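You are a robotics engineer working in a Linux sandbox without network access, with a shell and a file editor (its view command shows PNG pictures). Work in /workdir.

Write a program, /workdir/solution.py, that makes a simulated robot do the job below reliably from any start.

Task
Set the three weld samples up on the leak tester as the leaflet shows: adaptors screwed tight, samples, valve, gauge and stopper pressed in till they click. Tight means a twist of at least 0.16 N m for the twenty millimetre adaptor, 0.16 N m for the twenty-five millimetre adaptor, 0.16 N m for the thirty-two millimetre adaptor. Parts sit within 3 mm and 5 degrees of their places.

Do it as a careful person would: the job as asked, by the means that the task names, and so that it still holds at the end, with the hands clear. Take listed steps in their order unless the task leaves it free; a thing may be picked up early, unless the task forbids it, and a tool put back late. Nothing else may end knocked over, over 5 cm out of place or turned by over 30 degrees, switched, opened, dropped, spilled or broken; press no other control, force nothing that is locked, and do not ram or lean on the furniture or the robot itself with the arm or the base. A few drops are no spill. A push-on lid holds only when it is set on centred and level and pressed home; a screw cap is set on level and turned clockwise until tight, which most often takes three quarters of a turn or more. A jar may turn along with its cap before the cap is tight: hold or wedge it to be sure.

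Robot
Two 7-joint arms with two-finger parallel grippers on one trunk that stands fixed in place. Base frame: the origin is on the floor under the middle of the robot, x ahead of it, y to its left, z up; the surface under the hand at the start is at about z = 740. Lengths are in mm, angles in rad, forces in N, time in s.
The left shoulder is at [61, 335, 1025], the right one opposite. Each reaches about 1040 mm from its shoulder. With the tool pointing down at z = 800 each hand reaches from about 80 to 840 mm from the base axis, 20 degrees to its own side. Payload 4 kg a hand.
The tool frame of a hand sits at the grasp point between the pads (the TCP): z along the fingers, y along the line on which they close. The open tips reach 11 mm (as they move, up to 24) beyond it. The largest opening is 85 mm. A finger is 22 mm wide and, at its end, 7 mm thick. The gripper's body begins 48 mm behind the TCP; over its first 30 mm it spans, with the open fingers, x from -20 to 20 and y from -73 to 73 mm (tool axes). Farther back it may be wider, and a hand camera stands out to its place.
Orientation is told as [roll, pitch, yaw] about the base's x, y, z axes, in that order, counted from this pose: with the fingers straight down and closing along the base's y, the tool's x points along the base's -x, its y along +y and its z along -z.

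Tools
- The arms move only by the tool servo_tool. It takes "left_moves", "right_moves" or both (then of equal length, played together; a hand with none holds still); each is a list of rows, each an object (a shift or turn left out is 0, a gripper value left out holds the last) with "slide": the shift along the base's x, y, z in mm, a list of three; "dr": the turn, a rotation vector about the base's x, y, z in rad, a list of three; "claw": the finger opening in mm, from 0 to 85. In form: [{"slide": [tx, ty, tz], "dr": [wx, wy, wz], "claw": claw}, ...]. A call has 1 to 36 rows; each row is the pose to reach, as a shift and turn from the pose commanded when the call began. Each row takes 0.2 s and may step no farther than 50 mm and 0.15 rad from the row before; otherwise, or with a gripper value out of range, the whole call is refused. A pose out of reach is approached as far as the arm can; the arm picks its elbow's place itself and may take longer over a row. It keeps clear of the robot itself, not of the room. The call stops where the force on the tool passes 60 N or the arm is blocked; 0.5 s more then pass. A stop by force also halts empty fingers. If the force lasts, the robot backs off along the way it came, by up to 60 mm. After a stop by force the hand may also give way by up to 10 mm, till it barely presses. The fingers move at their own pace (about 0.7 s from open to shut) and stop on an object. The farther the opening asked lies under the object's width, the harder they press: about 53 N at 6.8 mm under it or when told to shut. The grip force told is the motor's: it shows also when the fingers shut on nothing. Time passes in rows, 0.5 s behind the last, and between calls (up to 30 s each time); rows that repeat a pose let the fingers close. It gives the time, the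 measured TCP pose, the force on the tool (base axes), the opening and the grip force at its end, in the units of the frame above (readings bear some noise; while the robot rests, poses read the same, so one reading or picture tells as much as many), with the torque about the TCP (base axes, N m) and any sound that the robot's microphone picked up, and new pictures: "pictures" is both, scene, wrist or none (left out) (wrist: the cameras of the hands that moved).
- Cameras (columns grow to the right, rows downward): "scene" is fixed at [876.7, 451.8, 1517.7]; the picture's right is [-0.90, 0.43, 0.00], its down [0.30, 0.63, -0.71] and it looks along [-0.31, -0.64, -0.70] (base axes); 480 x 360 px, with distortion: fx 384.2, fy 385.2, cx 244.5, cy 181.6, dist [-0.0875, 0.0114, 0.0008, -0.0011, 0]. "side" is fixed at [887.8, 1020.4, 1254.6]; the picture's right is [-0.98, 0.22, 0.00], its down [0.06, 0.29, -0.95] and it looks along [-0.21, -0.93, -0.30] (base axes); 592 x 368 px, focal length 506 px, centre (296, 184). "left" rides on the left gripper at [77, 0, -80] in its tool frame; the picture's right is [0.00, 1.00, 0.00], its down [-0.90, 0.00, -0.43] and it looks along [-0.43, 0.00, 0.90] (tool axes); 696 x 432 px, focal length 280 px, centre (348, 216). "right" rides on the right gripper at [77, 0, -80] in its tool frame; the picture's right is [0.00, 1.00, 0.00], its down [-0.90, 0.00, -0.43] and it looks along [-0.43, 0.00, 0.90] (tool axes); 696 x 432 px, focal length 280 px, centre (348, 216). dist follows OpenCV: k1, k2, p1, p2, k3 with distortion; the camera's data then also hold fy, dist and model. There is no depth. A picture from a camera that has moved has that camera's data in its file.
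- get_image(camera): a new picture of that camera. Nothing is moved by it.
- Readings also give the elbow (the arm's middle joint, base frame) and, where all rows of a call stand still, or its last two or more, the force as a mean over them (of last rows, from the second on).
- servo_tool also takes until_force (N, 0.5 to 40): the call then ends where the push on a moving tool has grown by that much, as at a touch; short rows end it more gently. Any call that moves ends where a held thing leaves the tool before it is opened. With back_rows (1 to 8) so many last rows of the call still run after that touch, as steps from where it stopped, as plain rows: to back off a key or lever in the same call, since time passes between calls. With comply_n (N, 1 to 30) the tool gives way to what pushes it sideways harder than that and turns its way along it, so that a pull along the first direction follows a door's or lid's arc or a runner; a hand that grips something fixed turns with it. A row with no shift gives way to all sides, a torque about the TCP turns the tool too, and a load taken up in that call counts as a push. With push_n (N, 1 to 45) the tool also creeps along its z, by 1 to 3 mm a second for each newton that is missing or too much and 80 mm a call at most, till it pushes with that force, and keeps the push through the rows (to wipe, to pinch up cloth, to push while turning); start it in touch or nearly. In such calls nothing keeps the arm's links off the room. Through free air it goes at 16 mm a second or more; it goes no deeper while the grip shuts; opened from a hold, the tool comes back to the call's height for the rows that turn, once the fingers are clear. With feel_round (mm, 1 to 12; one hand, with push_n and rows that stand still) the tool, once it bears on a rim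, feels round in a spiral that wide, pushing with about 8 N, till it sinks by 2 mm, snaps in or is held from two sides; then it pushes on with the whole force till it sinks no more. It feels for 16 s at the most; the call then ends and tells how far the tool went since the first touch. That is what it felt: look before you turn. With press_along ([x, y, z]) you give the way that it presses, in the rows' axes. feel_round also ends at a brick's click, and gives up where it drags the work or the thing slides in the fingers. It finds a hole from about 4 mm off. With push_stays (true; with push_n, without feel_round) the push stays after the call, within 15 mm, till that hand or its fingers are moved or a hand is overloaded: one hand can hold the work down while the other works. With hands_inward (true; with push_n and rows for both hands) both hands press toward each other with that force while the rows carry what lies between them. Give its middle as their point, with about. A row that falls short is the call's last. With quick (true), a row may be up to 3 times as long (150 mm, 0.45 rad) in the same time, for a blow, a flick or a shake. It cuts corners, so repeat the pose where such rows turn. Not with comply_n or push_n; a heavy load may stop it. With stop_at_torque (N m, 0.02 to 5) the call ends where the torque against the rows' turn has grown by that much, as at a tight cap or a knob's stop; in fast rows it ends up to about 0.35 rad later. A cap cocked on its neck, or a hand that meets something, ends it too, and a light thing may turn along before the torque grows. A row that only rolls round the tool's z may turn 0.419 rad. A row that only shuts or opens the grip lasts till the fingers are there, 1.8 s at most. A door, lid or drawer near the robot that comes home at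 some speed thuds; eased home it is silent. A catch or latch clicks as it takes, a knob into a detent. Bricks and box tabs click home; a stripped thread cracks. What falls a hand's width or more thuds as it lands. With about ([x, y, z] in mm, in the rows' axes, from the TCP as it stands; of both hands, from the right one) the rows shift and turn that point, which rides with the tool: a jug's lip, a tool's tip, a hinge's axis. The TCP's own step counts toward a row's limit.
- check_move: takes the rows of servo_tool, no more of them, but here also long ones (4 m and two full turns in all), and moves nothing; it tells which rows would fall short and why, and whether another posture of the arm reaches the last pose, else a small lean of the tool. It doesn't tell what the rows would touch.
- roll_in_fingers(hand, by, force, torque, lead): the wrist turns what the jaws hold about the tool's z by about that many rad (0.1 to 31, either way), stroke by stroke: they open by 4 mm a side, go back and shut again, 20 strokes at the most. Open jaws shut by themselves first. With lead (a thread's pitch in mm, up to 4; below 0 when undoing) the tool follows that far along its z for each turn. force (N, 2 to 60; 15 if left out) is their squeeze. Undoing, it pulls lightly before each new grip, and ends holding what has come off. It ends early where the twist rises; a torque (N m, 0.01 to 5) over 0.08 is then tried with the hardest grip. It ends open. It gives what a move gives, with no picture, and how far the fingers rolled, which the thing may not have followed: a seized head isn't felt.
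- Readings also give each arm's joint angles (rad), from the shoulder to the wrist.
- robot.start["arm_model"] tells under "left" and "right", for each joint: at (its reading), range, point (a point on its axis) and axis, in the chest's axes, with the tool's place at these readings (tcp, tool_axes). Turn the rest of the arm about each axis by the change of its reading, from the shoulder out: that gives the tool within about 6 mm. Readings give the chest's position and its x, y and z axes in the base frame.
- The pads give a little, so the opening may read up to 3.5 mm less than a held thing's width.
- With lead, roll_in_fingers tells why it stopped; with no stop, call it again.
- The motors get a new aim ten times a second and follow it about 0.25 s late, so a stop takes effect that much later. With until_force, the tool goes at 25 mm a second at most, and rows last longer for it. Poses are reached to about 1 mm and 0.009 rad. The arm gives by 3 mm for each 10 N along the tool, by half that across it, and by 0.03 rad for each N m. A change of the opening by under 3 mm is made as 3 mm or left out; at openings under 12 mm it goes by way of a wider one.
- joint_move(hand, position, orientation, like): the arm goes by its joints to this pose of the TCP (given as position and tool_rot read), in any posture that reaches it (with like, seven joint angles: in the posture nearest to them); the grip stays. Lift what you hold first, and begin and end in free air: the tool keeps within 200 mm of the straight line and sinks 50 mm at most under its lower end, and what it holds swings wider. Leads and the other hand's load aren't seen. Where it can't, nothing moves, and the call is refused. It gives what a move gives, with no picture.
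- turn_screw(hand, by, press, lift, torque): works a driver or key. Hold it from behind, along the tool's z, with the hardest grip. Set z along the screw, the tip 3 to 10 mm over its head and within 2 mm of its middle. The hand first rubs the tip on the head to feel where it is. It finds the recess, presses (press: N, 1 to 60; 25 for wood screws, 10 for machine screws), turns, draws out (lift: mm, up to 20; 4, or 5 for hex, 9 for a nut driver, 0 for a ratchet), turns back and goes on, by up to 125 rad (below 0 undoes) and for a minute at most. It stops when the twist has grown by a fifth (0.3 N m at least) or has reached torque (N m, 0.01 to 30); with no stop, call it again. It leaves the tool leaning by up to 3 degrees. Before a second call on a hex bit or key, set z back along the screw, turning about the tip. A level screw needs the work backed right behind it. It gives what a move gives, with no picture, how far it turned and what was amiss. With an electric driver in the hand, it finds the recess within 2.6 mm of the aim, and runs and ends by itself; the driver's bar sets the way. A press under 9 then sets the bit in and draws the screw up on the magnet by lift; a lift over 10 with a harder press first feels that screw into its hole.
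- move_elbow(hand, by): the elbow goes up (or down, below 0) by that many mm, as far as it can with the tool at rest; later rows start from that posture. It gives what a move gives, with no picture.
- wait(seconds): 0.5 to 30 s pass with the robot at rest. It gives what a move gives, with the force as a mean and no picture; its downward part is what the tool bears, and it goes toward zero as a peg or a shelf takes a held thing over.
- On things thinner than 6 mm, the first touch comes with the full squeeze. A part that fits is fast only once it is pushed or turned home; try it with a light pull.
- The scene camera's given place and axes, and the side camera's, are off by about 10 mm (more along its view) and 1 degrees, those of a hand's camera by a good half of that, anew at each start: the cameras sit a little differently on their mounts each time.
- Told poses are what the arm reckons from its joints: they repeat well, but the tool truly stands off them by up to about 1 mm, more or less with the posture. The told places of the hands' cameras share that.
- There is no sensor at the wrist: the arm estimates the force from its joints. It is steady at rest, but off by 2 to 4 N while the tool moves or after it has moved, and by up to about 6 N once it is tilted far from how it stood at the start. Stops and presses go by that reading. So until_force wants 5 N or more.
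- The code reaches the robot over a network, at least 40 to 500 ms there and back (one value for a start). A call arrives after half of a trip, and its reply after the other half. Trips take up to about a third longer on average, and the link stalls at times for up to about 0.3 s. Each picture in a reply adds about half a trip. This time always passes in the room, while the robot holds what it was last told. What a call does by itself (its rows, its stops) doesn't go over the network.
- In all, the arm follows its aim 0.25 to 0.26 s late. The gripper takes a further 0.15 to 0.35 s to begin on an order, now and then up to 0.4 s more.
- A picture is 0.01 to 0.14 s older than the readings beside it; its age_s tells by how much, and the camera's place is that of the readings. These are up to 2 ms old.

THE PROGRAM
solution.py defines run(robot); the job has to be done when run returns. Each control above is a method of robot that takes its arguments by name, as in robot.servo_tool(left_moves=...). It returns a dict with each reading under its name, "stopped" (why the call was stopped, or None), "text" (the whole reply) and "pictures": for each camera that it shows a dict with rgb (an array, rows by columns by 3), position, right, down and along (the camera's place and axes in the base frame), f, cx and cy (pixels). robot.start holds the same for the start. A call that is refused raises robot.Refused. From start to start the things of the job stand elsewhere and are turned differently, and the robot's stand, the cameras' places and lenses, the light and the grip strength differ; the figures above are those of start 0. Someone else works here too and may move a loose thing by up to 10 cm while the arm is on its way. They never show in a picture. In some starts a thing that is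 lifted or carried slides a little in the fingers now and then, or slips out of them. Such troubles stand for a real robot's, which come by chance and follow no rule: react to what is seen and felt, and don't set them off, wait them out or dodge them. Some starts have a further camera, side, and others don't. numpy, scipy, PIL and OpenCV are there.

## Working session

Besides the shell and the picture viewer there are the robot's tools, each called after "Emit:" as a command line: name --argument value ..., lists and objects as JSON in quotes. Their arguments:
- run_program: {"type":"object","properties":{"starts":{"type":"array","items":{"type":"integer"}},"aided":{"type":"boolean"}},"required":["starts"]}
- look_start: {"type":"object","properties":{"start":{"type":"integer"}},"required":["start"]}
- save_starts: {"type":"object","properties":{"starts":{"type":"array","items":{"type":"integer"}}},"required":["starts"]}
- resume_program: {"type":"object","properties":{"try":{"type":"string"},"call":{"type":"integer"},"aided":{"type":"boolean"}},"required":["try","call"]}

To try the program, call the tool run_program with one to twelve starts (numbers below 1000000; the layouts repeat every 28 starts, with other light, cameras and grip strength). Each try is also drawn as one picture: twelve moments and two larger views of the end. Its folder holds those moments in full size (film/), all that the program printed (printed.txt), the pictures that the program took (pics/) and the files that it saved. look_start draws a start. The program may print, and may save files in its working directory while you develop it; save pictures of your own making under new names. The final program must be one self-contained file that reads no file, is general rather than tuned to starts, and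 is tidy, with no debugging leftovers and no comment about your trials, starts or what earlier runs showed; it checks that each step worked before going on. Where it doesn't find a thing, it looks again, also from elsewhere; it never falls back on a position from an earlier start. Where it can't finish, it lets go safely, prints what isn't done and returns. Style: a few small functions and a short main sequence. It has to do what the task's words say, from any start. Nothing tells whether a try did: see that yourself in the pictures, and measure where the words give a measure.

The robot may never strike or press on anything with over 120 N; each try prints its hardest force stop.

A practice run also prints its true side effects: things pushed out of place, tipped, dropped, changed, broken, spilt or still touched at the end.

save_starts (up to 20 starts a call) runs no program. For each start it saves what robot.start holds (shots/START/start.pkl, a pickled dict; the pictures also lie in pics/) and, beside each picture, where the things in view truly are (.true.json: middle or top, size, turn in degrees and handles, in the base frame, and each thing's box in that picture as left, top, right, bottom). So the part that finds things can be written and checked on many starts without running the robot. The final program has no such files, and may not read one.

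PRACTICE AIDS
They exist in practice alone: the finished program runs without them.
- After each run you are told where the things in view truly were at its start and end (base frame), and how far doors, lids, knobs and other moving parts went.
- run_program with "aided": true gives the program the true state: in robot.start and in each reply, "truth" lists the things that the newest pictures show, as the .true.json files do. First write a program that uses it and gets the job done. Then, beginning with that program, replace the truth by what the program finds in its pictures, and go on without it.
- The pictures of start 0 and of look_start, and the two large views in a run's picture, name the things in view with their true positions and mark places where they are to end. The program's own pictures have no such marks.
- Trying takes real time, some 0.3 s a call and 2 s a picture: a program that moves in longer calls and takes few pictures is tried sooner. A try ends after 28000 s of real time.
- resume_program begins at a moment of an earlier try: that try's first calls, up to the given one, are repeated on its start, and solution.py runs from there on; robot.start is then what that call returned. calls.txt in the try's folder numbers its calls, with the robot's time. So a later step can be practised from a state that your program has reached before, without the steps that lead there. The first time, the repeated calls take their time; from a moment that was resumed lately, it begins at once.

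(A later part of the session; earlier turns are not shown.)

Emit:
run_program --starts '[25,6,10,13,16,0,3,1]' --aided true

```text
start 25: the program ran to its end; ended at 1260 s after 437 calls; force stops 0; side effects: none; picture: runs/019_start25/film.png
truly, at the start (base frame, mm): twenty millimetre adaptor middle [537.0, -215.0, 756.0], turned 86.0 degrees; twenty millimetre weld sample middle [622.0, 245.0, 753.0], turned 135.0 degrees; bleed valve middle [398.0, -123.0, 755.0], turned 58.0 degrees; twenty-five millimetre adaptor middle [536.0, 158.0, 756.0], turned 123.0 degrees; twenty-five millimetre weld sample middle [712.0, 330.0, 756.0], turned 101.0 degrees; pressure gauge middle [486.0, 100.0, 755.0], turned -130.0 degrees; thirty-two millimetre adaptor middle [795.0, 100.0, 756.0], turned -167.0 degrees; thirty-two millimetre weld sample middle [784.0, 215.0, 759.0], turned 22.0 degrees; blanking stopper middle [677.0, -17.0, 760.0], turned 156.0 degrees; leaflet middle [852.0, -59.0, 873.0], turned -133.0 degrees
truly, at the end (base frame, mm): twenty millimetre adaptor middle [732.0, 138.0, 790.0], turned -154.0 degrees; twenty millimetre weld sample middle [732.0, 138.0, 830.0], turned 94.0 degrees; bleed valve middle [732.0, 137.0, 890.0], turned -64.0 degrees; twenty-five millimetre adaptor middle [668.0, 74.0, 790.0], turned -42.0 degrees; twenty-five millimetre weld sample middle [668.0, 74.0, 836.0], turned 79.0 degrees; pressure gauge middle [668.0, 74.0, 913.0], turned -135.0 degrees; thirty-two millimetre adaptor middle [605.0, 10.0, 790.0], turned -150.0 degrees; thirty-two millimetre weld sample middle [605.0, 10.0, 833.0], turned 161.0 degrees; blanking stopper middle [605.0, 10.0, 887.0], turned 70.0 degrees; leaflet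 middle [852.0, -59.0, 873.0], turned -133.0 degrees
306 SETBACK the left hand fell short: stopped in row 6 (left hand): the held thing left the tool; the commanded pose is now the measured one
815 SETBACK the left hand fell short: stopped in row 5 (left hand): the held thing left the tool; the commanded pose is now the measured one
893 SETBACK the left hand fell short: stopped in row 5 (left hand): the held thing left the tool; the commanded pose is now the measured one
1219 SETBACK the right hand can't look the table over
not done: []
real 1623 cpu 91 19:04:23

start 6: the program ran to its end; ended at 870 s after 308 calls; force stops 0; side effects: none; picture: runs/019_start6/film.png
truly, at the start (base frame, mm): twenty millimetre adaptor middle [386.0, 94.0, 756.0], turned -20.0 degrees; twenty millimetre weld sample middle [585.0, 43.0, 754.0], turned 82.0 degrees; bleed valve middle [343.0, -45.0, 755.0], turned 40.0 degrees; twenty-five millimetre adaptor middle [471.0, 26.0, 756.0], turned 96.0 degrees; twenty-five millimetre weld sample middle [576.0, 176.0, 756.0], turned 74.0 degrees; pressure gauge middle [429.0, -94.0, 755.0], turned -25.0 degrees; thirty-two millimetre adaptor middle [368.0, -181.0, 756.0], turned -94.0 degrees; thirty-two millimetre weld sample middle [611.0, 290.0, 760.0], turned -4.0 degrees; blanking stopper middle [597.0, -65.0, 760.0], turned 154.0 degrees; leaflet middle [740.0, -7.0, 873.0], turned -89.0 degrees
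truly, at the end (base frame, mm): twenty millimetre adaptor middle [520.0, 65.0, 790.0], turned 118.0 degrees; twenty millimetre weld sample middle [520.0, 65.0, 830.0], turned 146.0 degrees; bleed valve middle [520.0, 65.0, 889.0], turned 104.0 degrees; twenty-five millimetre adaptor middle [520.0, -25.0, 790.0], turned -60.0 degrees; twenty-five millimetre weld sample middle [520.0, -25.0, 836.0], turned -67.0 degrees; pressure gauge middle [520.0, -25.0, 913.0], turned -90.0 degrees; thirty-two millimetre adaptor middle [520.0, -115.0, 790.0], turned -170.0 degrees; thirty-two millimetre weld sample middle [520.0, -115.0, 833.0], turned -89.0 degrees; blanking stopper middle [520.0, -115.0, 887.0], turned -24.0 degrees; leaflet middle [740.0, -7.0, 873.0], turned -89.0 degrees
not done: []
real 1122 cpu 60 18:55:52

start 10: the program ran to its end; ended at 1421 s after 512 calls; force stops 0; side effects: none; picture: runs/019_start10/film.png
truly, at the start (base frame, mm): twenty millimetre adaptor middle [486.0, -149.0, 756.0], turned 93.0 degrees; twenty millimetre weld sample middle [282.0, 148.0, 753.0], turned 153.0 degrees; bleed valve middle [316.0, -27.0, 755.0], turned 178.0 degrees; twenty-five millimetre adaptor middle [354.0, -141.0, 756.0], turned 42.0 degrees; twenty-five millimetre weld sample middle [535.0, 147.0, 756.0], turned -160.0 degrees; pressure gauge middle [518.0, -289.0, 755.0], turned 36.0 degrees; thirty-two millimetre adaptor middle [407.0, 180.0, 756.0], turned 67.0 degrees; thirty-two millimetre weld sample middle [323.0, 370.0, 759.0], turned -113.0 degrees; blanking stopper middle [538.0, -68.0, 760.0], turned -59.0 degrees; leaflet middle [690.0, 44.0, 873.0], turned -90.0 degrees
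truly, at the end (base frame, mm): twenty millimetre adaptor middle [470.0, 115.0, 790.0], turned -24.0 degrees; twenty millimetre weld sample middle [470.0, 115.0, 830.0], turned 71.0 degrees; bleed valve middle [470.0, 115.0, 889.0], turned 67.0 degrees; twenty-five millimetre adaptor middle [470.0, 25.0, 790.0], turned 168.0 degrees; twenty-five millimetre weld sample middle [470.0, 25.0, 836.0], turned 78.0 degrees; pressure gauge middle [470.0, 25.0, 913.0], turned -90.0 degrees; thirty-two millimetre adaptor middle [470.0, -65.0, 790.0], turned -131.0 degrees; thirty-two millimetre weld sample middle [470.0, -65.0, 833.0], turned -132.0 degrees; blanking stopper middle [470.0, -65.0, 887.0], turned 137.0 degrees; leaflet middle [690.0, 44.0, 873.0], turned -90.0 degrees
82 SETBACK the left hand fell short: stopped in row 12 (left hand): the held thing left the tool; the commanded pose is now the measured one
372 SETBACK the left hand has no free way
552 SETBACK the right hand fell short: stopped in row 4 (right hand): the held thing left the tool; the commanded pose is now the measured one
911 SETBACK the left hand has no free way
1154 SETBACK the gauge doesn't go in
not done: []
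real 1806 cpu 136 19:07:15

start 13: the program ran to its end; ended at 905 s after 321 calls; force stops 0; side effects: none; picture: runs/019_start13/film.png
truly, at the start (base frame, mm): twenty millimetre adaptor middle [352.0, -244.0, 756.0], turned 168.0 degrees; twenty millimetre weld sample middle [425.0, 130.0, 754.0], turned 170.0 degrees; bleed valve middle [420.0, 33.0, 755.0], turned 123.0 degrees; twenty-five millimetre adaptor middle [347.0, -15.0, 756.0], turned 53.0 degrees; twenty-five millimetre weld sample middle [585.0, 232.0, 756.0], turned 37.0 degrees; pressure gauge middle [552.0, -81.0, 756.0], turned -69.0 degrees; thirty-two millimetre adaptor middle [445.0, -97.0, 756.0], turned 66.0 degrees; thirty-two millimetre weld sample middle [392.0, 221.0, 759.0], turned 164.0 degrees; blanking stopper middle [645.0, -249.0, 760.0], turned 15.0 degrees; leaflet middle [742.0, 75.0, 873.0], turned -90.0 degrees
truly, at the end (base frame, mm): twenty millimetre adaptor middle [520.0, 165.0, 790.0], turned 121.0 degrees; twenty millimetre weld sample middle [520.0, 165.0, 830.0], turned 131.0 degrees; bleed valve middle [520.0, 165.0, 890.0], turned 90.0 degrees; twenty-five millimetre adaptor middle [520.0, 75.0, 790.0], turned -173.0 degrees; twenty-five millimetre weld sample middle [520.0, 75.0, 836.0], turned 71.0 degrees; pressure gauge middle [520.0, 75.0, 913.0], turned -90.0 degrees; thirty-two millimetre adaptor middle [520.0, -15.0, 790.0], turned -28.0 degrees; thirty-two millimetre weld sample middle [520.0, -15.0, 833.0], turned -120.0 degrees; blanking stopper middle [520.0, -15.0, 887.0], turned 29.0 degrees; leaflet middle [742.0, 75.0, 873.0], turned -90.0 degrees
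not done: []
real 1154 cpu 53 18:56:24

start 16: the program ran to its end; ended at 902 s after 331 calls; force stops 0; side effects: none; picture: runs/019_start16/film.png
truly, at the start (base frame, mm): twenty millimetre adaptor middle [587.0, 217.0, 756.0], turned -87.0 degrees; twenty millimetre weld sample middle [444.0, 654.0, 753.0], turned 60.0 degrees; bleed valve middle [351.0, 184.0, 755.0], turned -113.0 degrees; twenty-five millimetre adaptor middle [430.0, 163.0, 756.0], turned 175.0 degrees; twenty-five millimetre weld sample middle [334.0, 444.0, 756.0], turned -117.0 degrees; pressure gauge middle [561.0, 19.0, 755.0], turned -101.0 degrees; thirty-two millimetre adaptor middle [442.0, 390.0, 756.0], turned 108.0 degrees; thirty-two millimetre weld sample middle [499.0, 513.0, 760.0], turned 95.0 degrees; blanking stopper middle [384.0, 1.0, 760.0], turned -40.0 degrees
truly, at the end (base frame, mm): twenty millimetre adaptor middle [520.0, 415.0, 790.0], turned -140.0 degrees; twenty millimetre weld sample middle [520.0, 415.0, 830.0], turned 132.0 degrees; bleed valve middle [520.0, 415.0, 889.0], turned 119.0 degrees; twenty-five millimetre adaptor middle [520.0, 325.0, 790.0], turned -24.0 degrees; twenty-five millimetre weld sample middle [520.0, 325.0, 836.0], turned -147.0 degrees; pressure gauge middle [520.0, 325.0, 913.0], turned -90.0 degrees; thirty-two millimetre adaptor middle [520.0, 235.0, 790.0], turned 158.0 degrees; thirty-two millimetre weld sample middle [520.0, 235.0, 833.0], turned -118.0 degrees; blanking stopper middle [520.0, 235.0, 887.0], turned -175.0 degrees
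79 SETBACK the left hand fell short: stopped in row 4 (left hand): the held thing left the tool; the commanded pose is now the measured one
not done: []
real 1198 cpu 61 18:57:20

start 0: the program ran to its end; ended at 973 s after 371 calls; force stops 0; side effects: none; picture: runs/019_start0/film.png
truly, at the start (base frame, mm): twenty millimetre adaptor middle [499.0, -189.0, 756.0], turned 4.0 degrees; twenty millimetre weld sample middle [825.0, -77.0, 753.0], turned 29.0 degrees; bleed valve middle [578.0, -139.0, 755.0], turned 14.0 degrees; twenty-five millimetre adaptor middle [419.0, -172.0, 756.0], turned -26.0 degrees; twenty-five millimetre weld sample middle [644.0, 93.0, 756.0], turned 147.0 degrees; pressure gauge middle [632.0, -293.0, 755.0], turned -4.0 degrees; thirty-two millimetre adaptor middle [958.0, -117.0, 756.0], turned 11.0 degrees; thirty-two millimetre weld sample middle [582.0, -9.0, 760.0], turned 63.0 degrees; blanking stopper middle [359.0, -357.0, 760.0], turned -55.0 degrees; leaflet middle [784.0, -343.0, 873.0], turned -135.0 degrees
truly, at the end (base frame, mm): twenty millimetre adaptor middle [696.0, -110.0, 790.0], turned -74.0 degrees; twenty millimetre weld sample middle [696.0, -110.0, 830.0], turned 157.0 degrees; bleed valve middle [697.0, -110.0, 890.0], turned 136.0 degrees; twenty-five millimetre adaptor middle [633.0, -173.0, 790.0], turned -119.0 degrees; twenty-five millimetre weld sample middle [633.0, -173.0, 836.0], turned -84.0 degrees; pressure gauge middle [633.0, -173.0, 913.0], turned -135.0 degrees; thirty-two millimetre adaptor middle [569.0, -237.0, 790.0], turned -36.0 degrees; thirty-two millimetre weld sample middle [569.0, -237.0, 833.0], turned -66.0 degrees; blanking stopper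 middle [569.0, -237.0, 887.0], turned 122.0 degrees
639 SETBACK the right hand has no free way
NO WAY BACK [ 1.48  1.04  0.92  1.86 -0.3   0.12 -0.9 ]
not done: []
real 1316 cpu 78 18:59:18

start 3: the program ran to its end; ended at 1222 s after 419 calls; force stops 0; side effects: none; picture: runs/019_start3/film.png
truly, at the start (base frame, mm): twenty millimetre adaptor middle [668.0, 173.0, 756.0], turned 55.0 degrees; twenty millimetre weld sample middle [826.0, 73.0, 753.0], turned 121.0 degrees; bleed valve middle [477.0, -249.0, 755.0], turned -175.0 degrees; twenty-five millimetre adaptor middle [804.0, 104.0, 756.0], turned 153.0 degrees; twenty-five millimetre weld sample middle [533.0, 158.0, 756.0], turned 165.0 degrees; pressure gauge middle [744.0, 28.0, 755.0], turned -55.0 degrees; thirty-two millimetre adaptor middle [627.0, 222.0, 756.0], turned -51.0 degrees; thirty-two millimetre weld sample middle [575.0, 58.0, 760.0], turned 172.0 degrees; blanking stopper middle [472.0, 74.0, 760.0], turned -2.0 degrees; leaflet middle [811.0, -101.0, 873.0], turned -134.0 degrees
truly, at the end (base frame, mm): twenty millimetre adaptor middle [697.0, 103.0, 790.0], turned 39.0 degrees; twenty millimetre weld sample middle [697.0, 103.0, 830.0], turned 127.0 degrees; bleed valve middle [697.0, 103.0, 889.0], turned 149.0 degrees; twenty-five millimetre adaptor middle [633.0, 39.0, 790.0], turned -123.0 degrees; twenty-five millimetre weld sample middle [633.0, 39.0, 836.0], turned 85.0 degrees; pressure gauge middle [633.0, 39.0, 913.0], turned -134.0 degrees; thirty-two millimetre adaptor middle [569.0, -25.0, 790.0], turned -150.0 degrees; thirty-two millimetre weld sample middle [569.0, -25.0, 833.0], turned -123.0 degrees; blanking stopper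 middle [569.0, -25.0, 887.0], turned -20.0 degrees
102 SETBACK servo_tool was refused: row 1 steps farther than a row can; nothing moved
104 SETBACK the left hand can't look the table over
380 SETBACK the 20 mm adaptor isn't where it was
NO WAY BACK [1.16 1.29 0.47 0.71 0.9  1.29 1.27]
1192 SETBACK the right hand can't look the table over
not done: []
real 1573 cpu 122 19:03:23

start 1: the program ran to its end; ended at 1484 s after 589 calls; force stops 0; side effects: none; picture: runs/019_start1/film.png
truly, at the start (base frame, mm): twenty millimetre adaptor middle [313.0, -239.0, 756.0], turned -178.0 degrees; twenty millimetre weld sample middle [656.0, 114.0, 754.0], turned 1.0 degrees; bleed valve middle [756.0, -115.0, 755.0], turned -162.0 degrees; twenty-five millimetre adaptor middle [492.0, 6.0, 756.0], turned -47.0 degrees; twenty-five millimetre weld sample middle [781.0, 235.0, 756.0], turned 35.0 degrees; pressure gauge middle [523.0, -252.0, 755.0], turned -162.0 degrees; thirty-two millimetre adaptor middle [452.0, -121.0, 756.0], turned -35.0 degrees; thirty-two millimetre weld sample middle [604.0, 11.0, 759.0], turned 68.0 degrees; blanking stopper middle [422.0, -55.0, 760.0], turned -49.0 degrees; leaflet middle [776.0, -270.0, 873.0], turned -136.0 degrees
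truly, at the end (base frame, mm): twenty millimetre adaptor middle [696.0, -39.0, 790.0], turned 0.0 degrees; twenty millimetre weld sample middle [696.0, -39.0, 830.0], turned 127.0 degrees; bleed valve middle [627.0, -172.0, 755.0], turned 125.0 degrees; twenty-five millimetre adaptor middle [633.0, -103.0, 790.0], turned 11.0 degrees; twenty-five millimetre weld sample middle [633.0, -103.0, 836.0], turned -168.0 degrees; pressure gauge middle [633.0, -103.0, 913.0], turned -135.0 degrees; thirty-two millimetre adaptor middle [569.0, -166.0, 790.0], turned -36.0 degrees; thirty-two millimetre weld sample middle [569.0, -166.0, 833.0], turned -104.0 degrees; blanking stopper middle [569.0, -166.0, 887.0], turned -167.0 degrees
203 SETBACK the 32 mm adaptor isn't where it was
373 SETBACK the right hand has no free way
456 SETBACK servo_tool was refused: row 1 steps farther than a row can; nothing moved
1258 SETBACK found no way to take the valve
1295 SETBACK found no way to take the valve
1350 SETBACK found no way to take the valve
1383 SETBACK found no way to take the valve
1440 SETBACK found no way to take the valve
1475 SETBACK found no way to take the valve
not done: ['valve']
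real 1856 cpu 138 19:08:18
```

```bash
cd /workdir; ls runs | tail -10; cat runs/019_start3/dev.txt | cut -c1-200 | head -80
```

```text
018_start6
018_start8
019_start0
019_start1
019_start10
019_start13
019_start16
019_start25
019_start3
019_start6
calibrated left 6 0.6
  found 32 mm sample 0.56 [575.3   59.01 759.54]
  found 25 mm sample 0.56 [532.26 158.65 755.88]
  found 20 mm sample 0.51 [825.58  73.27 753.57]
  found 32 mm adaptor 0.45 [627.07 222.46 755.99]
  found 25 mm adaptor 0.46 [804.2  104.47 755.99]
  found 20 mm adaptor 0.41 [667.99 173.87 755.99]
  found valve 0.39 [ 475.85 -248.59  754.78]
  found gauge 0.47 [744.12  27.72 755.38]
  found stopper 0.53 [471.42  74.84 759.99]
49 fit_part 25 mm adaptor left 39 0.8 [16. 16.]
  again 0.45 1.2
  descend 79.2 [-0.08 -0.46 -1.01] F [-0.2 -0.9  2.7] T 0.13 gap 47.2 0.1  
  in hand 0.36 0.41 [ 0.15  0.65 -0.13] -1.1
  in hand 0.34 0.38 [-1.73  0.47  0.96] -0.7
  descend 97.1 [-0.61 -1.43  5.19] F [ 0.  -1.9  0.4] T 0.1 gap 38.1 44.9 (left hand): the force on the too 
  descend 98.3 [-0.61 -1.43  5.29] F [-0.6 -2.3  0.1] T 0.11 gap 38.1 45.2 (left hand): the force on the too 
102 SETBACK servo_tool was refused: row 1 steps farther than a row can; nothing moved
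104 SETBACK the left hand can't look the table over
calibrated left 6 0.61
  found 32 mm sample 0.58 [575.07  58.63 759.54]
  found 25 mm sample 0.46 [532.18 157.97 755.88]
  found 20 mm sample 0.52 [825.6   73.51 753.57]
  found 32 mm adaptor 0.44 [626.89 222.41 755.99]
  found 25 mm adaptor 0.43 [632.74  39.05 794.89]
  found 20 mm adaptor 0.43 [667.93 173.77 755.99]
  found valve 0.4 [ 476.33 -249.02  754.79]
  found gauge 0.46 [744.44  28.02 755.39]
  found stopper 0.52 [471.41  74.61 759.99]
147 fit_part 25 mm adaptor left 39 0.1 [1. 0.]
  again 0.37 0.9
  descend 176.9 [-0.01 -0.36 -0.05] F [-0.5 -0.4  1.9] T 0.05 gap 47.2 0.0  
  turn 5.04 5.0 190.2 [-0.09 -0.1   3.75] F [-0.7 -0.9  0.8] T 0.05 gap 38.8 46.1  
  turn 5.04 10.1 212.1 [0.61 0.3  2.25] F [1.1 0.5 1. ] T -0.11 gap 38.8 45.3  
  turn 5.04 15.1 235.4 [ 0.01 -0.2   1.35] F [-1.3  1.1  3.1] T 0.11 gap 38.8 45.4  
  turn 3.82 18.9 253.7 [ 0.11 -0.7  -0.25] F [1.2 1.2 1.1] T -0.16 gap 38.5 44.0  (left hand): the torque grew by  
   twist -0.01 0.66 -0.03 
263 fit_part 32 mm adaptor left 46 0.1 [0. 0.]
  again 0.45 1.4
  descend 270.9 [ 0.3   0.07 -0.03] F [0.9 0.7 1.6] T -0.03 gap 53.5 0.0  
  in hand 0.34 0.39 [0.02 0.38 0.85] -1.4
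  in hand 0.41 0.41 [-0.32  0.74  0.07] 0.2
  descend 282.7 [-0.19 -0.32  5.87] F [ 1.   0.1 -0.8] T 0.08 gap 45.1 39.6 (left hand): the force on the too 
  descend 283.9 [-0.19 -0.32  5.87] F [ 1.4  0.1 -1.5] T 0.1 gap 45.1 40.2 (left hand): the force on the too 
  turn 5.02 5.0 300.8 [ 0.21 -0.22  5.07] F [2.7 1.  0.9] T -0.07 gap 45.8 45.3  
  turn 5.04 10.1 323.9 [ 0.21 -0.02  2.97] F [1.  0.7 1.2] T -0.01 gap 45.8 44.9  
  turn 5.04 15.1 342.9 [ 0.21 -0.12  1.57] F [-0.3  1.5  3.2] T 0.08 gap 45.5 44.9  
  turn 3.83 18.9 360.6 [ 0.11  0.78 -0.13] F [0.9 3.  0.2] T -0.21 gap 45.5 44.6  (left hand): the torque grew by  
   twist 0.0 0.84 0.03 
370 fit_part 20 mm adaptor left 34 0.1 [0. 0.]
  again 0.02 2.6
380 SETBACK the 20 mm adaptor isn't where it was
calibrated left 6 0.59
  seen 25 mm adaptor 0.43 [-0.32 -0.26 -0.38]
  seen 32 mm adaptor 0.47 [-0.39 -0.16  0.28]
  found 32 mm sample 0.51 [575.68  59.42 759.52]
  found 25 mm sample 0.5 [532.88 158.03 755.86]
  found 20 mm sample 0.55 [825.37  73.51 753.55]
  found 20 mm adaptor 0.4 [694.62 230.83 755.97]
  found valve 0.47 [ 475.92 -248.08  754.77]
  found gauge 0.39 [744.25  27.94 755.37]
  found stopper 0.44 [471.61  74.91 759.97]
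431 fit_part 20 mm adaptor left 34 0.1 [0. 0.]
  again 0.43 0.6
  descend 455.0 [ 0.06  0.23 -0.21] F [-1.2  1.   0.9] T -0.01 gap 41.6 0.1  
  in hand 0.39 0.43 [-0.06 -0.54  0.14] -1.8
  in hand 0.4 0.41 [-0.07  0.18  0.2 ] -0.3
  descend 463.6 [-0.25 -0.12  5.29] F [0.  0.  1.7] T 0.12 gap 33.6 45.4 (left hand): the force on the too 
  descend 464.9 [-0.25 -0.12  5.29] F [ 0.1 -0.3  1.7] T 0.12 gap 33.6 44.7 (left hand): the force on the too 
  turn 5.04 5.0 476.6 [ 0.05 -0.72  4.29] F [-2.1 -1.3  1.7] T 0.02 gap 33.9 45.2  
  turn 5.04 10.1 496.4 [-0.15 -0.52  2.29] F [-3.5 -0.7  2.6] T -0.04 gap 33.6 45.5  
  turn 5.04 15.1 516.7 [ 0.35 -0.52  1.19] F [-1.6 -1.   4.1] T -0.08 gap 33.9 45.5  
  turn 3.84 19.0 534.9 [ 0.15 -1.52 -0.71] F [-0.1 -0.5  0.5] T -0.17 gap 33.6 44.1  (left hand): the torque grew by  
   twist 0.03 0.71 0.16 
calibrated left 6 0.64
  seen 25 mm adaptor 0.44 [ 0.01  0.22 -0.17]
  seen 32 mm adaptor 0.46 [-0.11  0.07 -0.19]
  seen 20 mm adaptor 0.43 [0.09 0.45 0.15]
  found 32 mm sample 0.54 [575.33  59.05 759.51]
  found 25 mm sample 0.48 [532.5  157.95 755.85]
```

```bash
cd /workdir; grep -v "^  found\|^  seen\|^  turn\|^calibrated" runs/019_start1/dev.txt | cut -c1-170
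```

```text
54 fit_part 25 mm adaptor right 39 0.1 [0. 0.]
  again 0.3 0.6
  descend 77.2 [-0.4  -0.25 -0.45] F [-1.2 -0.3 -1. ] T 0.08 gap 47.2 0.0  
  in hand 0.37 0.41 [-0.56  0.15  0.98] -1.7
  in hand 0.33 0.34 [ 0.82 -0.91 -0.29] -0.5
  descend 90.0 [-1.31  0.22  5.45] F [-2.1  0.3 -5.1] T 0.1 gap 38.0 35.0 (right hand): the force on the to 
  descend 91.0 [-0.91  0.52  5.95] F [-3.3  0.7 -0.1] T -0.02 gap 38.0 34.5 (right hand): the force on the to 
   twist -0.05 0.13 0.04 
   twist -0.09 0.32 0.06 
   twist -0.06 0.57 -0.05 
193 fit_part 32 mm adaptor right 46 0.1 [0. 0.]
  again 0.01 3.0
203 SETBACK the 32 mm adaptor isn't where it was
240 fit_part 32 mm adaptor right 46 0.1 [0. 0.]
  again 0.35 2.1
  descend 267.6 [-0.09 -0.02 -0.53] F [-0.4  0.3  0.8] T 0.01 gap 54.5 0.1  
  in hand 0.32 0.33 [-0.16 -0.62  0.49] -1.5
  in hand 0.33 0.33 [-0.21  0.03  0.39] -0.3
  descend 275.1 [-0.83  0.03  5.57] F [-0.5  0.5 -2.3] T -0.02 gap 45.6 40.3 (right hand): the force on the to 
  descend 276.2 [-0.83  0.03  5.57] F [-2.8  0.6 -2.5] T -0.06 gap 45.6 40.7 (right hand): the force on the to 
   twist -0.07 0.64 -0.01 
351 fit_part 20 mm adaptor right 34 0.7 [16. 16.]
  again 0.31 1.1
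  descend 365.1 [-1.18 -0.47  0.03] F [0.1 0.  0.5] T 0.05 gap 42.0 0.0  
  in hand 0.26 0.29 [-1.5  -0.55  0.88] -0.6
  descend 371.5 [ 1.1 -0.3 36. ] F [0.  0.  1.5] T 0.06 gap 33.2 35.3 (right hand): the force on the to 
  descend 372.7 [ 1.  -0.1 35.9] F [-0.4  0.5  1.3] T 0.04 gap 33.2 35.2 (right hand): the force on the to 
373 SETBACK the right hand has no free way
416 fit_part 20 mm adaptor right 34 0.7 [16. 16.]
  again 0.32 1.5
  descend 440.4 [-0.62 -0.03  0.13] F [-1.  -0.7 -0.6] T 0.19 gap 42.0 0.0  
  in hand 0.22 0.33 [-0.45  0.88  1.59] -1.4
  in hand 0.29 0.36 [-0.63 -1.23 -0.2 ] -0.5
  descend 452.7 [-1.7   0.55  6.93] F [-3.  -0.4 -1. ] T 0.01 gap 33.2 39.1 (right hand): the force on the to 
  descend 453.8 [-2.1   0.25  6.03] F [-1.1 -1.9 -0.8] T 0.13 gap 33.2 34.0 (right hand): the force on the to 
456 SETBACK servo_tool was refused: row 1 steps farther than a row can; nothing moved
491 fit_part 20 mm adaptor right 34 0.2 [7. 8.]
  again 0.24 1.7
  descend 514.1 [ 0.22  0.03 -0.53] F [-1.3 -1.1  0.1] T 0.04 gap 41.6 0.0  
   twist 0.07 0.16 -0.06 
   twist 0.03 0.19 -0.01 
   twist 0.01 0.09 -0.05 
   twist -0.08 0.16 -0.01 
   twist -0.15 0.2 -0.01 
   twist -0.07 0.15 0.04 
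   twist -0.1 0.28 0.01 
   twist 0.02 0.37 0.06 
709 drag_part gauge right 0.0 2.2 [0. 0.]
  again 0.32 1.3
  descend 737.6 [0.42 0.16 2.8 ] F [0.5 0.  0. ] T 0.03 gap 0.0 47.5 (right hand): the force on the to 
  descend 738.7 [0.52 0.16 2.8 ] F [-0.1  0.2  0.4] T -0.05 gap 0.0 48.1 (right hand): the force on the to 
  dragged [ 35.36 -35.36   0.  ] 743.9 [-0.46  2.09 -1.3 ] F [-3.   3.8  6. ] T 0.06 gap 0.0 46.8  
784 clear_part valve right 29 2.7 [15. 15.]
  again 0.37 1.9
  descend 807.9 [-0.13  0.4  -0.67] F [-0.2  0.3 -0.7] T -0.05 gap 37.2 0.1  
  in hand 0.37 0.41 [-1.06  0.02  2.03] 1.6
  in hand 0.38 0.39 [ 0.27  0.45 -0.21] 0.2
  descend 816.9 [-0.05 -0.15  2.63] F [-0.5  1.   1.5] T 0.02 gap 29.1 35.1 (right hand): the force on the to 
  descend 817.7 [-0.05 -0.15  2.63] F [-1.5  0.3  4.9] T -0.01 gap 29.1 34.9  
890 fit_part 25 mm sample left 34 1.0 [26. 60.]
  again 0.5 1.5
  descend 910.8 [ 0.27 -0.17 -0.53] F [-0.6 -0.8  1.2] T 0.21 gap 42.4 0.0  
  in hand 0.42 0.52 [-3.13  0.01  2.64] 1.8
  in hand 0.52 0.55 [ 1.06 -0.36 -0.68] -0.7
  descend 924.6 [-0.26  0.28 14.96] F [-1.9  0.7 -0.1] T -0.16 gap 33.5 35.6 (left hand): the force on the too 
  descend 925.8 [-0.06  0.28 15.26] F [-0.9 -0.3 -1.3] T -0.05 gap 33.5 35.2 (left hand): the force on the too 
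  feel 928.6 [-0.66 -0.82  0.86] F [-0.8  1.4  2.3] T -0.26 gap 33.5 35.5 (left hand): it sank and bears ag 
  press 25 930.8 [-1.26 -0.22 -1.04] F [-10.1   5.5  24. ] T -0.24 gap 33.5 35.1  snap
  eased 933.0 [-1.06 -0.22 -0.84] F [-2.   1.9  0.9] T -0.21 gap 33.5 34.8  
946 fit_part 32 mm sample right 41 1.3 [10. 75.]
  again 0.44 1.4
  descend 956.6 [ 0.37 -0.37 -0.58] F [-0.6 -0.4 -0.8] T 0.02 gap 49.2 0.1  
  in hand 0.27 0.34 [-0.94  0.32  1.71] 1.0
  in hand 0.06 0.35 [-1.56  0.53  0.27] -1.7
  in hand 0.36 0.36 [-0.51  0.    0.45] 0.1
  descend 972.5 [-0.13  0.34 15.95] F [ 2.   0.3 -0.4] T 0.33 gap 41.2 39.9 (right hand): the force on the to 
  descend 973.6 [-0.43  0.04 15.75] F [2.  1.  0.1] T 0.21 gap 41.2 40.3 (right hand): the force on the to 
  feel 976.6 [-0.63 -0.86  1.05] F [ 2.8 -0.8  2.3] T 0.43 gap 41.2 40.7 (right hand): it sank and bears a 
  press 25 978.8 [-0.73  0.14  0.35] F [ 0.2 -2.5 24.8] T 0.14 gap 41.2 39.9  
  press 35 981.0 [-0.63  0.04 -1.05] F [ 3.1 -2.7 34.6] T 0.1 gap 40.8 40.4  snap
  eased 983.2 [-0.53  0.04 -0.75] F [2.6 2.9 3.2] T 0.13 gap 40.8 40.1  
992 fit_part 20 mm sample right 29 1.1 [25. 60.]
  again 0.51 1.2
  descend 1001.1 [0.36 0.33 0.15] F [-0.9 -0.2 -0.6] T -0.05 gap 36.9 0.1  
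  in hand 0.37 0.49 [-1.09  0.97  1.63] 0.8
  in hand 0.45 0.59 [ 0.33 -1.03  0.26] -1.8
  descend 1012.6 [ 0.14  0.16 14.72] F [-1.2 -2.2 -0.7] T 0.31 gap 28.8 40.9 (right hand): the force on the to 
  descend 1013.7 [ 0.14  0.36 14.82] F [ 0.  -1.8 -1. ] T 0.19 gap 28.8 41.2 (right hand): the force on the to 
  feel 1016.8 [-0.96  0.96  0.22] F [-0.6 -3.  -0.1] T 0.26 gap 28.8 41.1 (right hand): it sank and bears a 
  press 25 1019.0 [-0.56  1.16 -0.58] F [-10.2  -6.8  25.4] T 0.38 gap 29.1 41.1  
  press 35 1021.2 [-0.36  0.06 -2.78] F [-11.2  -7.2  34.4] T 0.07 gap 29.1 41.4  snap
  eased 1023.4 [-0.86 -0.14 -2.38] F [-2.1 -4.3  3.3] T 0.34 gap 28.8 35.1  
1064 fit_part gauge right 50 5.0 [ 6. 90.]
  again 0.31 1.9
  descend 1077.5 [ 0.2  -0.09 -0.1 ] F [-1.3  0.1 -0.4] T 0.0 gap 58.4 0.1  
  in hand 0.22 0.24 [ 0.18 -0.34  0.79] -3.1
  in hand 0.13 0.1 [-4.25 -0.31  3.53] -5.3
  descend 1091.8 [-0.76  0.37  6.64] F [ 0.2 -2.6 -2.1] T 0.31 gap 50.0 40.1 (right hand): the force on the to 
  descend 1092.7 [ 0.04 -0.23 -0.06] F [-1.2 -2.9  0. ] T 0.55 gap 50.0 40.7  
1103 fit_part gauge right 20 0.3 [0. 0.]
  again 0.19 3.2
  descend 1113.2 [ 0.14 -0.29 -1.22] F [-0.5 -1.2 -0.7] T 0.11 gap 28.1 0.0  
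  in hand 0.14 0.19 [-0.86 -0.42 -0.6 ] 0.1
  in hand 0.13 0.18 [ 1.19  0.99 -1.54] -0.6
  descend 1124.8 [-0.    0.98  0.88] F [-1.9 -0.2 -1.1] T 0.16 gap 22.0 52.9  
  press 25 1127.0 [-0.1   0.98 -1.02] F [-7.5 -1.3 23.6] T 0.0 gap 22.0 53.7  
  press 35 1129.2 [-0.5   1.18 -2.32] F [-11.1  -1.4  33.4] T 0.03 gap 22.0 53.7  snap
  eased 1131.4 [-0.5   1.08 -2.32] F [-4.4  1.8  1.3] T 0.04 gap 22.0 53.0  
1139 fit_part valve right 30 1.8 [14. 75.]
  again 0.45 0.9
  descend 1147.3 [ 0.56  0.57 -0.04] F [-2.5 -0.9 -1.1] T -0.01 gap 38.0 0.1  
  in hand 0.29 0.4 [-1.75 -0.35  2.03] -0.7
  in hand 0.33 0.35 [-0.59  0.04  1.36] -0.9
  descend 1159.3 [-0.44 -1.02  9.39] F [-1.8 -2.7 -1.3] T 0.21 gap 29.6 38.0 (right hand): the force on the to 
  descend 1160.6 [-0.64 -0.62  6.99] F [-0.6 -3.3 -0.8] T 0.31 gap 29.6 38.1 (right hand): the force on the to 
  press 25 1162.8 [ 1.76 -2.02  1.49] F [-2.5 -6.2 22.4] T 0.25 gap 29.6 38.7  
  press 35 1165.0 [  2.86  -1.22 -10.81] F [-1.6 -6.1 29. ] T 0.18 gap 29.6 37.4  
  press 45 1166.2 [  2.26  -0.02 -18.21] F [-3.3 -3.5  2.9] T 0.31 gap 23.2 1.5 (right hand): the held thing left snap
  eased 1168.4 [  2.36  -0.12 -18.01] F [-3.  -3.3  1.8] T 0.36 gap 22.8 1.2  
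1178 fit_part stopper right 30 0.8 [0. 0.]
  again 0.33 1.8
  descend 1193.0 [ 0.03 -0.24  0.32] F [-0.4 -1.2  0.4] T -0.03 gap 38.0 0.2  
  in hand 0.16 0.27 [ 2.09 -0.31  0.11] -3.1
  in hand 0.2 0.3 [0.07 0.88 0.62] 0.1
  descend 1204.2 [ 0.43  0.32 10.12] F [ 0.1  1.  -0.4] T -0.02 gap 32.0 48.0 (right hand): the force on the to 
  descend 1205.1 [-1.07  0.12  1.02] F [-3.3  0.8  2.5] T -0.04 gap 32.0 48.0  
  press 25 1207.3 [-1.37  0.32 -0.48] F [-9.2 -0.4 24. ] T 0.01 gap 32.0 48.3  snap
  eased 1209.5 [-1.47  0.32 -0.38] F [-2.9  1.9  1.6] T 0.02 gap 32.0 47.7  
1258 SETBACK found no way to take the valve
1295 SETBACK found no way to take the valve
1350 SETBACK found no way to take the valve
1383 SETBACK found no way to take the valve
1440 SETBACK found no way to take the valve
1475 SETBACK found no way to take the valve
not done: ['valve']
real 1856 cpu 138 19:08:18
```

View /workdir/runs/019_start1/film.png

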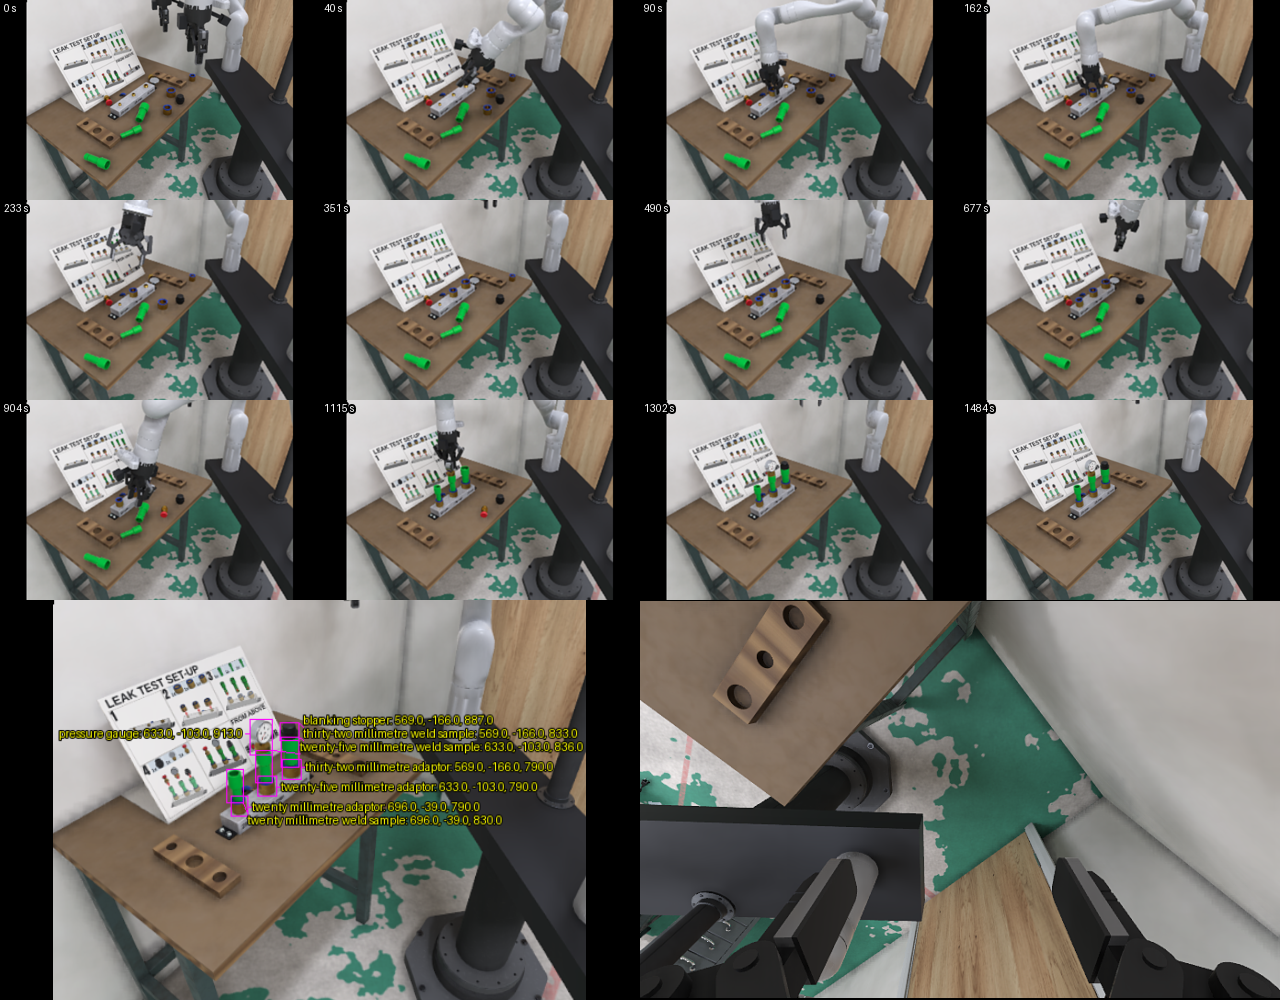

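```bash
cd /workdir; cat dev/tq.py; cd dev; python3 tq.py 019_start1 1155 1180 val | cut -c1-220; cd ..; sed -n '/^491 fit_part/,/^709/p' runs/019_start1/dev.txt | grep -v "found\|seen" | cut -c1-170;  sed -n '/^54 fit_part/,/^193/p' runs/019_start1/dev.txt | grep "turn\|twist" | cut -c1-170
```

```text
from data import *
L=load('/workdir/runs/'+sys.argv[1]+'/log.pkl'); lo,hi=(float(x) for x in sys.argv[2:4]); key=sys.argv[4]
for k,(n,kw,r) in enumerate(L):
    h='left' if 'left_moves' in kw or kw.get('hand')=='left' else 'right'
    t=truth(r).get(key,{})
    if lo<=r['t']<=hi: print(k,r['t'],len(kw.get(h+'_moves',[])),[a[:6] for a in kw if 'moves' not in a],np.array(r[h+'_position']),'j7 %.2f'%r[h+'_joint angles'][6],np.array(r[h+'_force']),np.array(r[h+'_torque']),r[h+'_finger_gap'],(r['stopped'] or '')[11:17],r.get('heard',''),np.array(t.get('centre',[])),t.get('yaw',''),t.get('tilt',''))
455 1156.7 14 [] [685.1 -26.5 944. ] j7 -1.81 [-0.6 -2.7 -1.4] [0.48 0.25 0.37] 29.6   [699. -39. 916.] 13.0 2
456 1157.5 1 ['pictur'] [685.3 -26.6 943.7] j7 -1.81 [-1.1 -2.4 -0.6] [0.6  0.1  0.42] 29.6   [699. -39. 915.] 13.0 2
457 1159.3 1 ['until_'] [684.9 -27.3 928.2] j7 -1.83 [-1.8 -2.7 -1.3] [0.5  0.29 0.21] 29.6 row 1   [697. -40. 900.] 12.0 2
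458 1160.6 1 ['until_'] [684.7 -26.9 925.8] j7 -1.84 [-0.6 -3.3 -0.8] [0.47 0.18 0.31] 29.6 row 1   [697. -39. 898.] 12.0 2
459 1162.8 8 ['push_n', 'press_'] [687.1 -28.3 920.3] j7 -1.86 [-2.5 -6.2 22.4] [-0.07 -0.01  0.25] 29.6   [699. -40. 894.] 13.0 5
460 1165.0 8 ['push_n', 'press_'] [688.2 -27.5 908. ] j7 -1.89 [-1.6 -6.1 29. ] [ 0.   -0.18  0.18] 29.6   [699. -40. 893.] 12.0 5
461 1166.2 8 ['push_n', 'press_'] [687.6 -26.3 900.6] j7 -1.89 [-3.3 -3.5  2.9] [0.54 0.33 0.31] 23.2 row 4  snap [698. -41. 891.] 12.0 6
462 1168.4 8 ['push_n', 'press_'] [687.7 -26.4 900.8] j7 -1.89 [-3.  -3.3  1.8] [0.56 0.26 0.36] 22.8   [698. -41. 891.] 12.0 6
463 1169.6 1 ['until_'] [688.3 -26.1 901.5] j7 -1.89 [-1.2 -2.7 -5.6] [0.55 0.14 0.51] 22.8 row 1   [698. -41. 891.] 12.0 5
464 1173.9 13 [] [ 657.  -323.7 1005. ] j7 -1.61 [-1.3 -1.9 -0.1] [0.38 0.07 0.22] 23.2  pop, thud [ 627. -172.  755.] 125.0 89
465 1176.8 12 [] [ 378.4 -483.8 1092.3] j7 -1.58 [-0.9 -0.2 -1. ] [ 0.04 -0.09 -0.06] 23.2   [ 627. -172.  755.] 125.0 89
466 1177.7 0 ['hand', 'by'] [ 378.7 -483.9 1092.4] j7 -1.58 [-1.8 -1.5 -0.8] [ 0.31 -0.28  0.05] 23.2   [ 627. -172.  755.] 125.0 89
491 fit_part 20 mm adaptor right 34 0.2 [7. 8.]
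  again 0.24 1.7
  descend 514.1 [ 0.22  0.03 -0.53] F [-1.3 -1.1  0.1] T 0.04 gap 41.6 0.0  
  turn 3.64 3.6 524.2 [-1.27  3.73  3.78] F [-3.7  2.1 -0.7] T 0.02 gap 33.5 42.8  
  turn 3.64 7.3 538.3 [-1.17  3.23  2.68] F [-7.4  0.1  0.7] T -0.01 gap 34.0 45.6  
  turn 3.64 10.9 555.0 [-1.07  2.83  0.98] F [-7.8 -0.8  0.7] T 0.11 gap 33.5 45.6  
  turn 3.64 14.6 570.1 [-1.07  2.93  0.58] F [-8.  -1.3  0.8] T -0.03 gap 33.5 45.8  
  turn 3.64 18.2 584.8 [-0.87  3.13 -0.82] F [-6.3  0.6 -1.3] T 0.06 gap 34.0 46.5  
  turn 1.01 19.2 596.5 [-0.67 -0.67 -0.42] F [-0.4  0.5 -1.2] T -0.13 gap 33.5 35.9 (right hand): the torque grew by  
   twist 0.07 0.16 -0.06 
  turn 0.09 19.3 605.0 [ 1.63 -2.67 -0.42] F [-0.3  0.3  0.1] T -0.15 gap 34.0 42.5 (right hand): the torque grew by  
   twist 0.03 0.19 -0.01 
  turn 0.08 19.4 611.7 [ 1.33 -2.17 -0.22] F [-0.2  0.  -0.9] T -0.16 gap 34.0 42.1 (right hand): the torque grew by  
   twist 0.01 0.09 -0.05 
  turn 0.06 19.4 619.0 [ 1.83 -2.77 -0.22] F [ 0.3 -2.   1.1] T -0.38 gap 34.0 47.9 (right hand): the torque grew by  
   twist -0.08 0.16 -0.01 
  turn 0.04 19.5 625.8 [ 1.33 -1.97 -0.22] F [-0.3 -1.8  0.6] T -0.27 gap 34.0 47.5 (right hand): the torque grew by  
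   twist -0.15 0.2 -0.01 
  turn 0.03 19.5 632.5 [ 1.53 -1.77 -0.52] F [0.2 0.2 0.4] T -0.13 gap 33.5 47.4 (right hand): the torque grew by  
   twist -0.07 0.15 0.04 
  turn 0.04 19.5 639.9 [-0.27  0.13  0.48] F [-1.7 -1.   2.4] T -0.29 gap 33.5 41.7 (right hand): the torque grew by  
   twist -0.1 0.28 0.01 
  turn 0.10 19.6 647.8 [ 2.03 -2.87 -0.12] F [-1.  -0.3  0.2] T -0.12 gap 33.5 36.9 (right hand): the torque grew by  
   twist 0.02 0.37 0.06 
calibrated right 6 0.58
709 drag_part gauge right 0.0 2.2 [0. 0.]
  turn 5.04 5.0 107.5 [-1.51  0.22  4.05] F [-6.9  1.6  0.5] T 0.02 gap 38.4 34.5  
  turn 5.04 10.1 125.8 [0.79 2.52 2.55] F [-3.5  3.4  0.6] T -0.08 gap 38.8 44.8  
  turn 5.04 15.1 144.0 [0.79 2.62 0.75] F [-3.1  1.8 -0.4] T -0.05 gap 38.8 40.2  
  turn 4.49 19.6 161.9 [-1.01  2.12 -0.95] F [-1.6 -1.3  0.6] T -0.33 gap 38.8 43.7  (right hand): the torque grew by 
   twist -0.05 0.13 0.04 
  turn 0.03 19.6 176.1 [-0.21  0.22  0.35] F [-0.4  0.9  0. ] T -0.27 gap 38.8 36.7 (right hand): the torque grew by  
   twist -0.09 0.32 0.06 
  turn 0.25 19.9 183.5 [-0.21  0.32  0.15] F [-1.1  1.9 -2.1] T -0.14 gap 38.4 40.9 (right hand): the torque grew by  
   twist -0.06 0.57 -0.05 
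```

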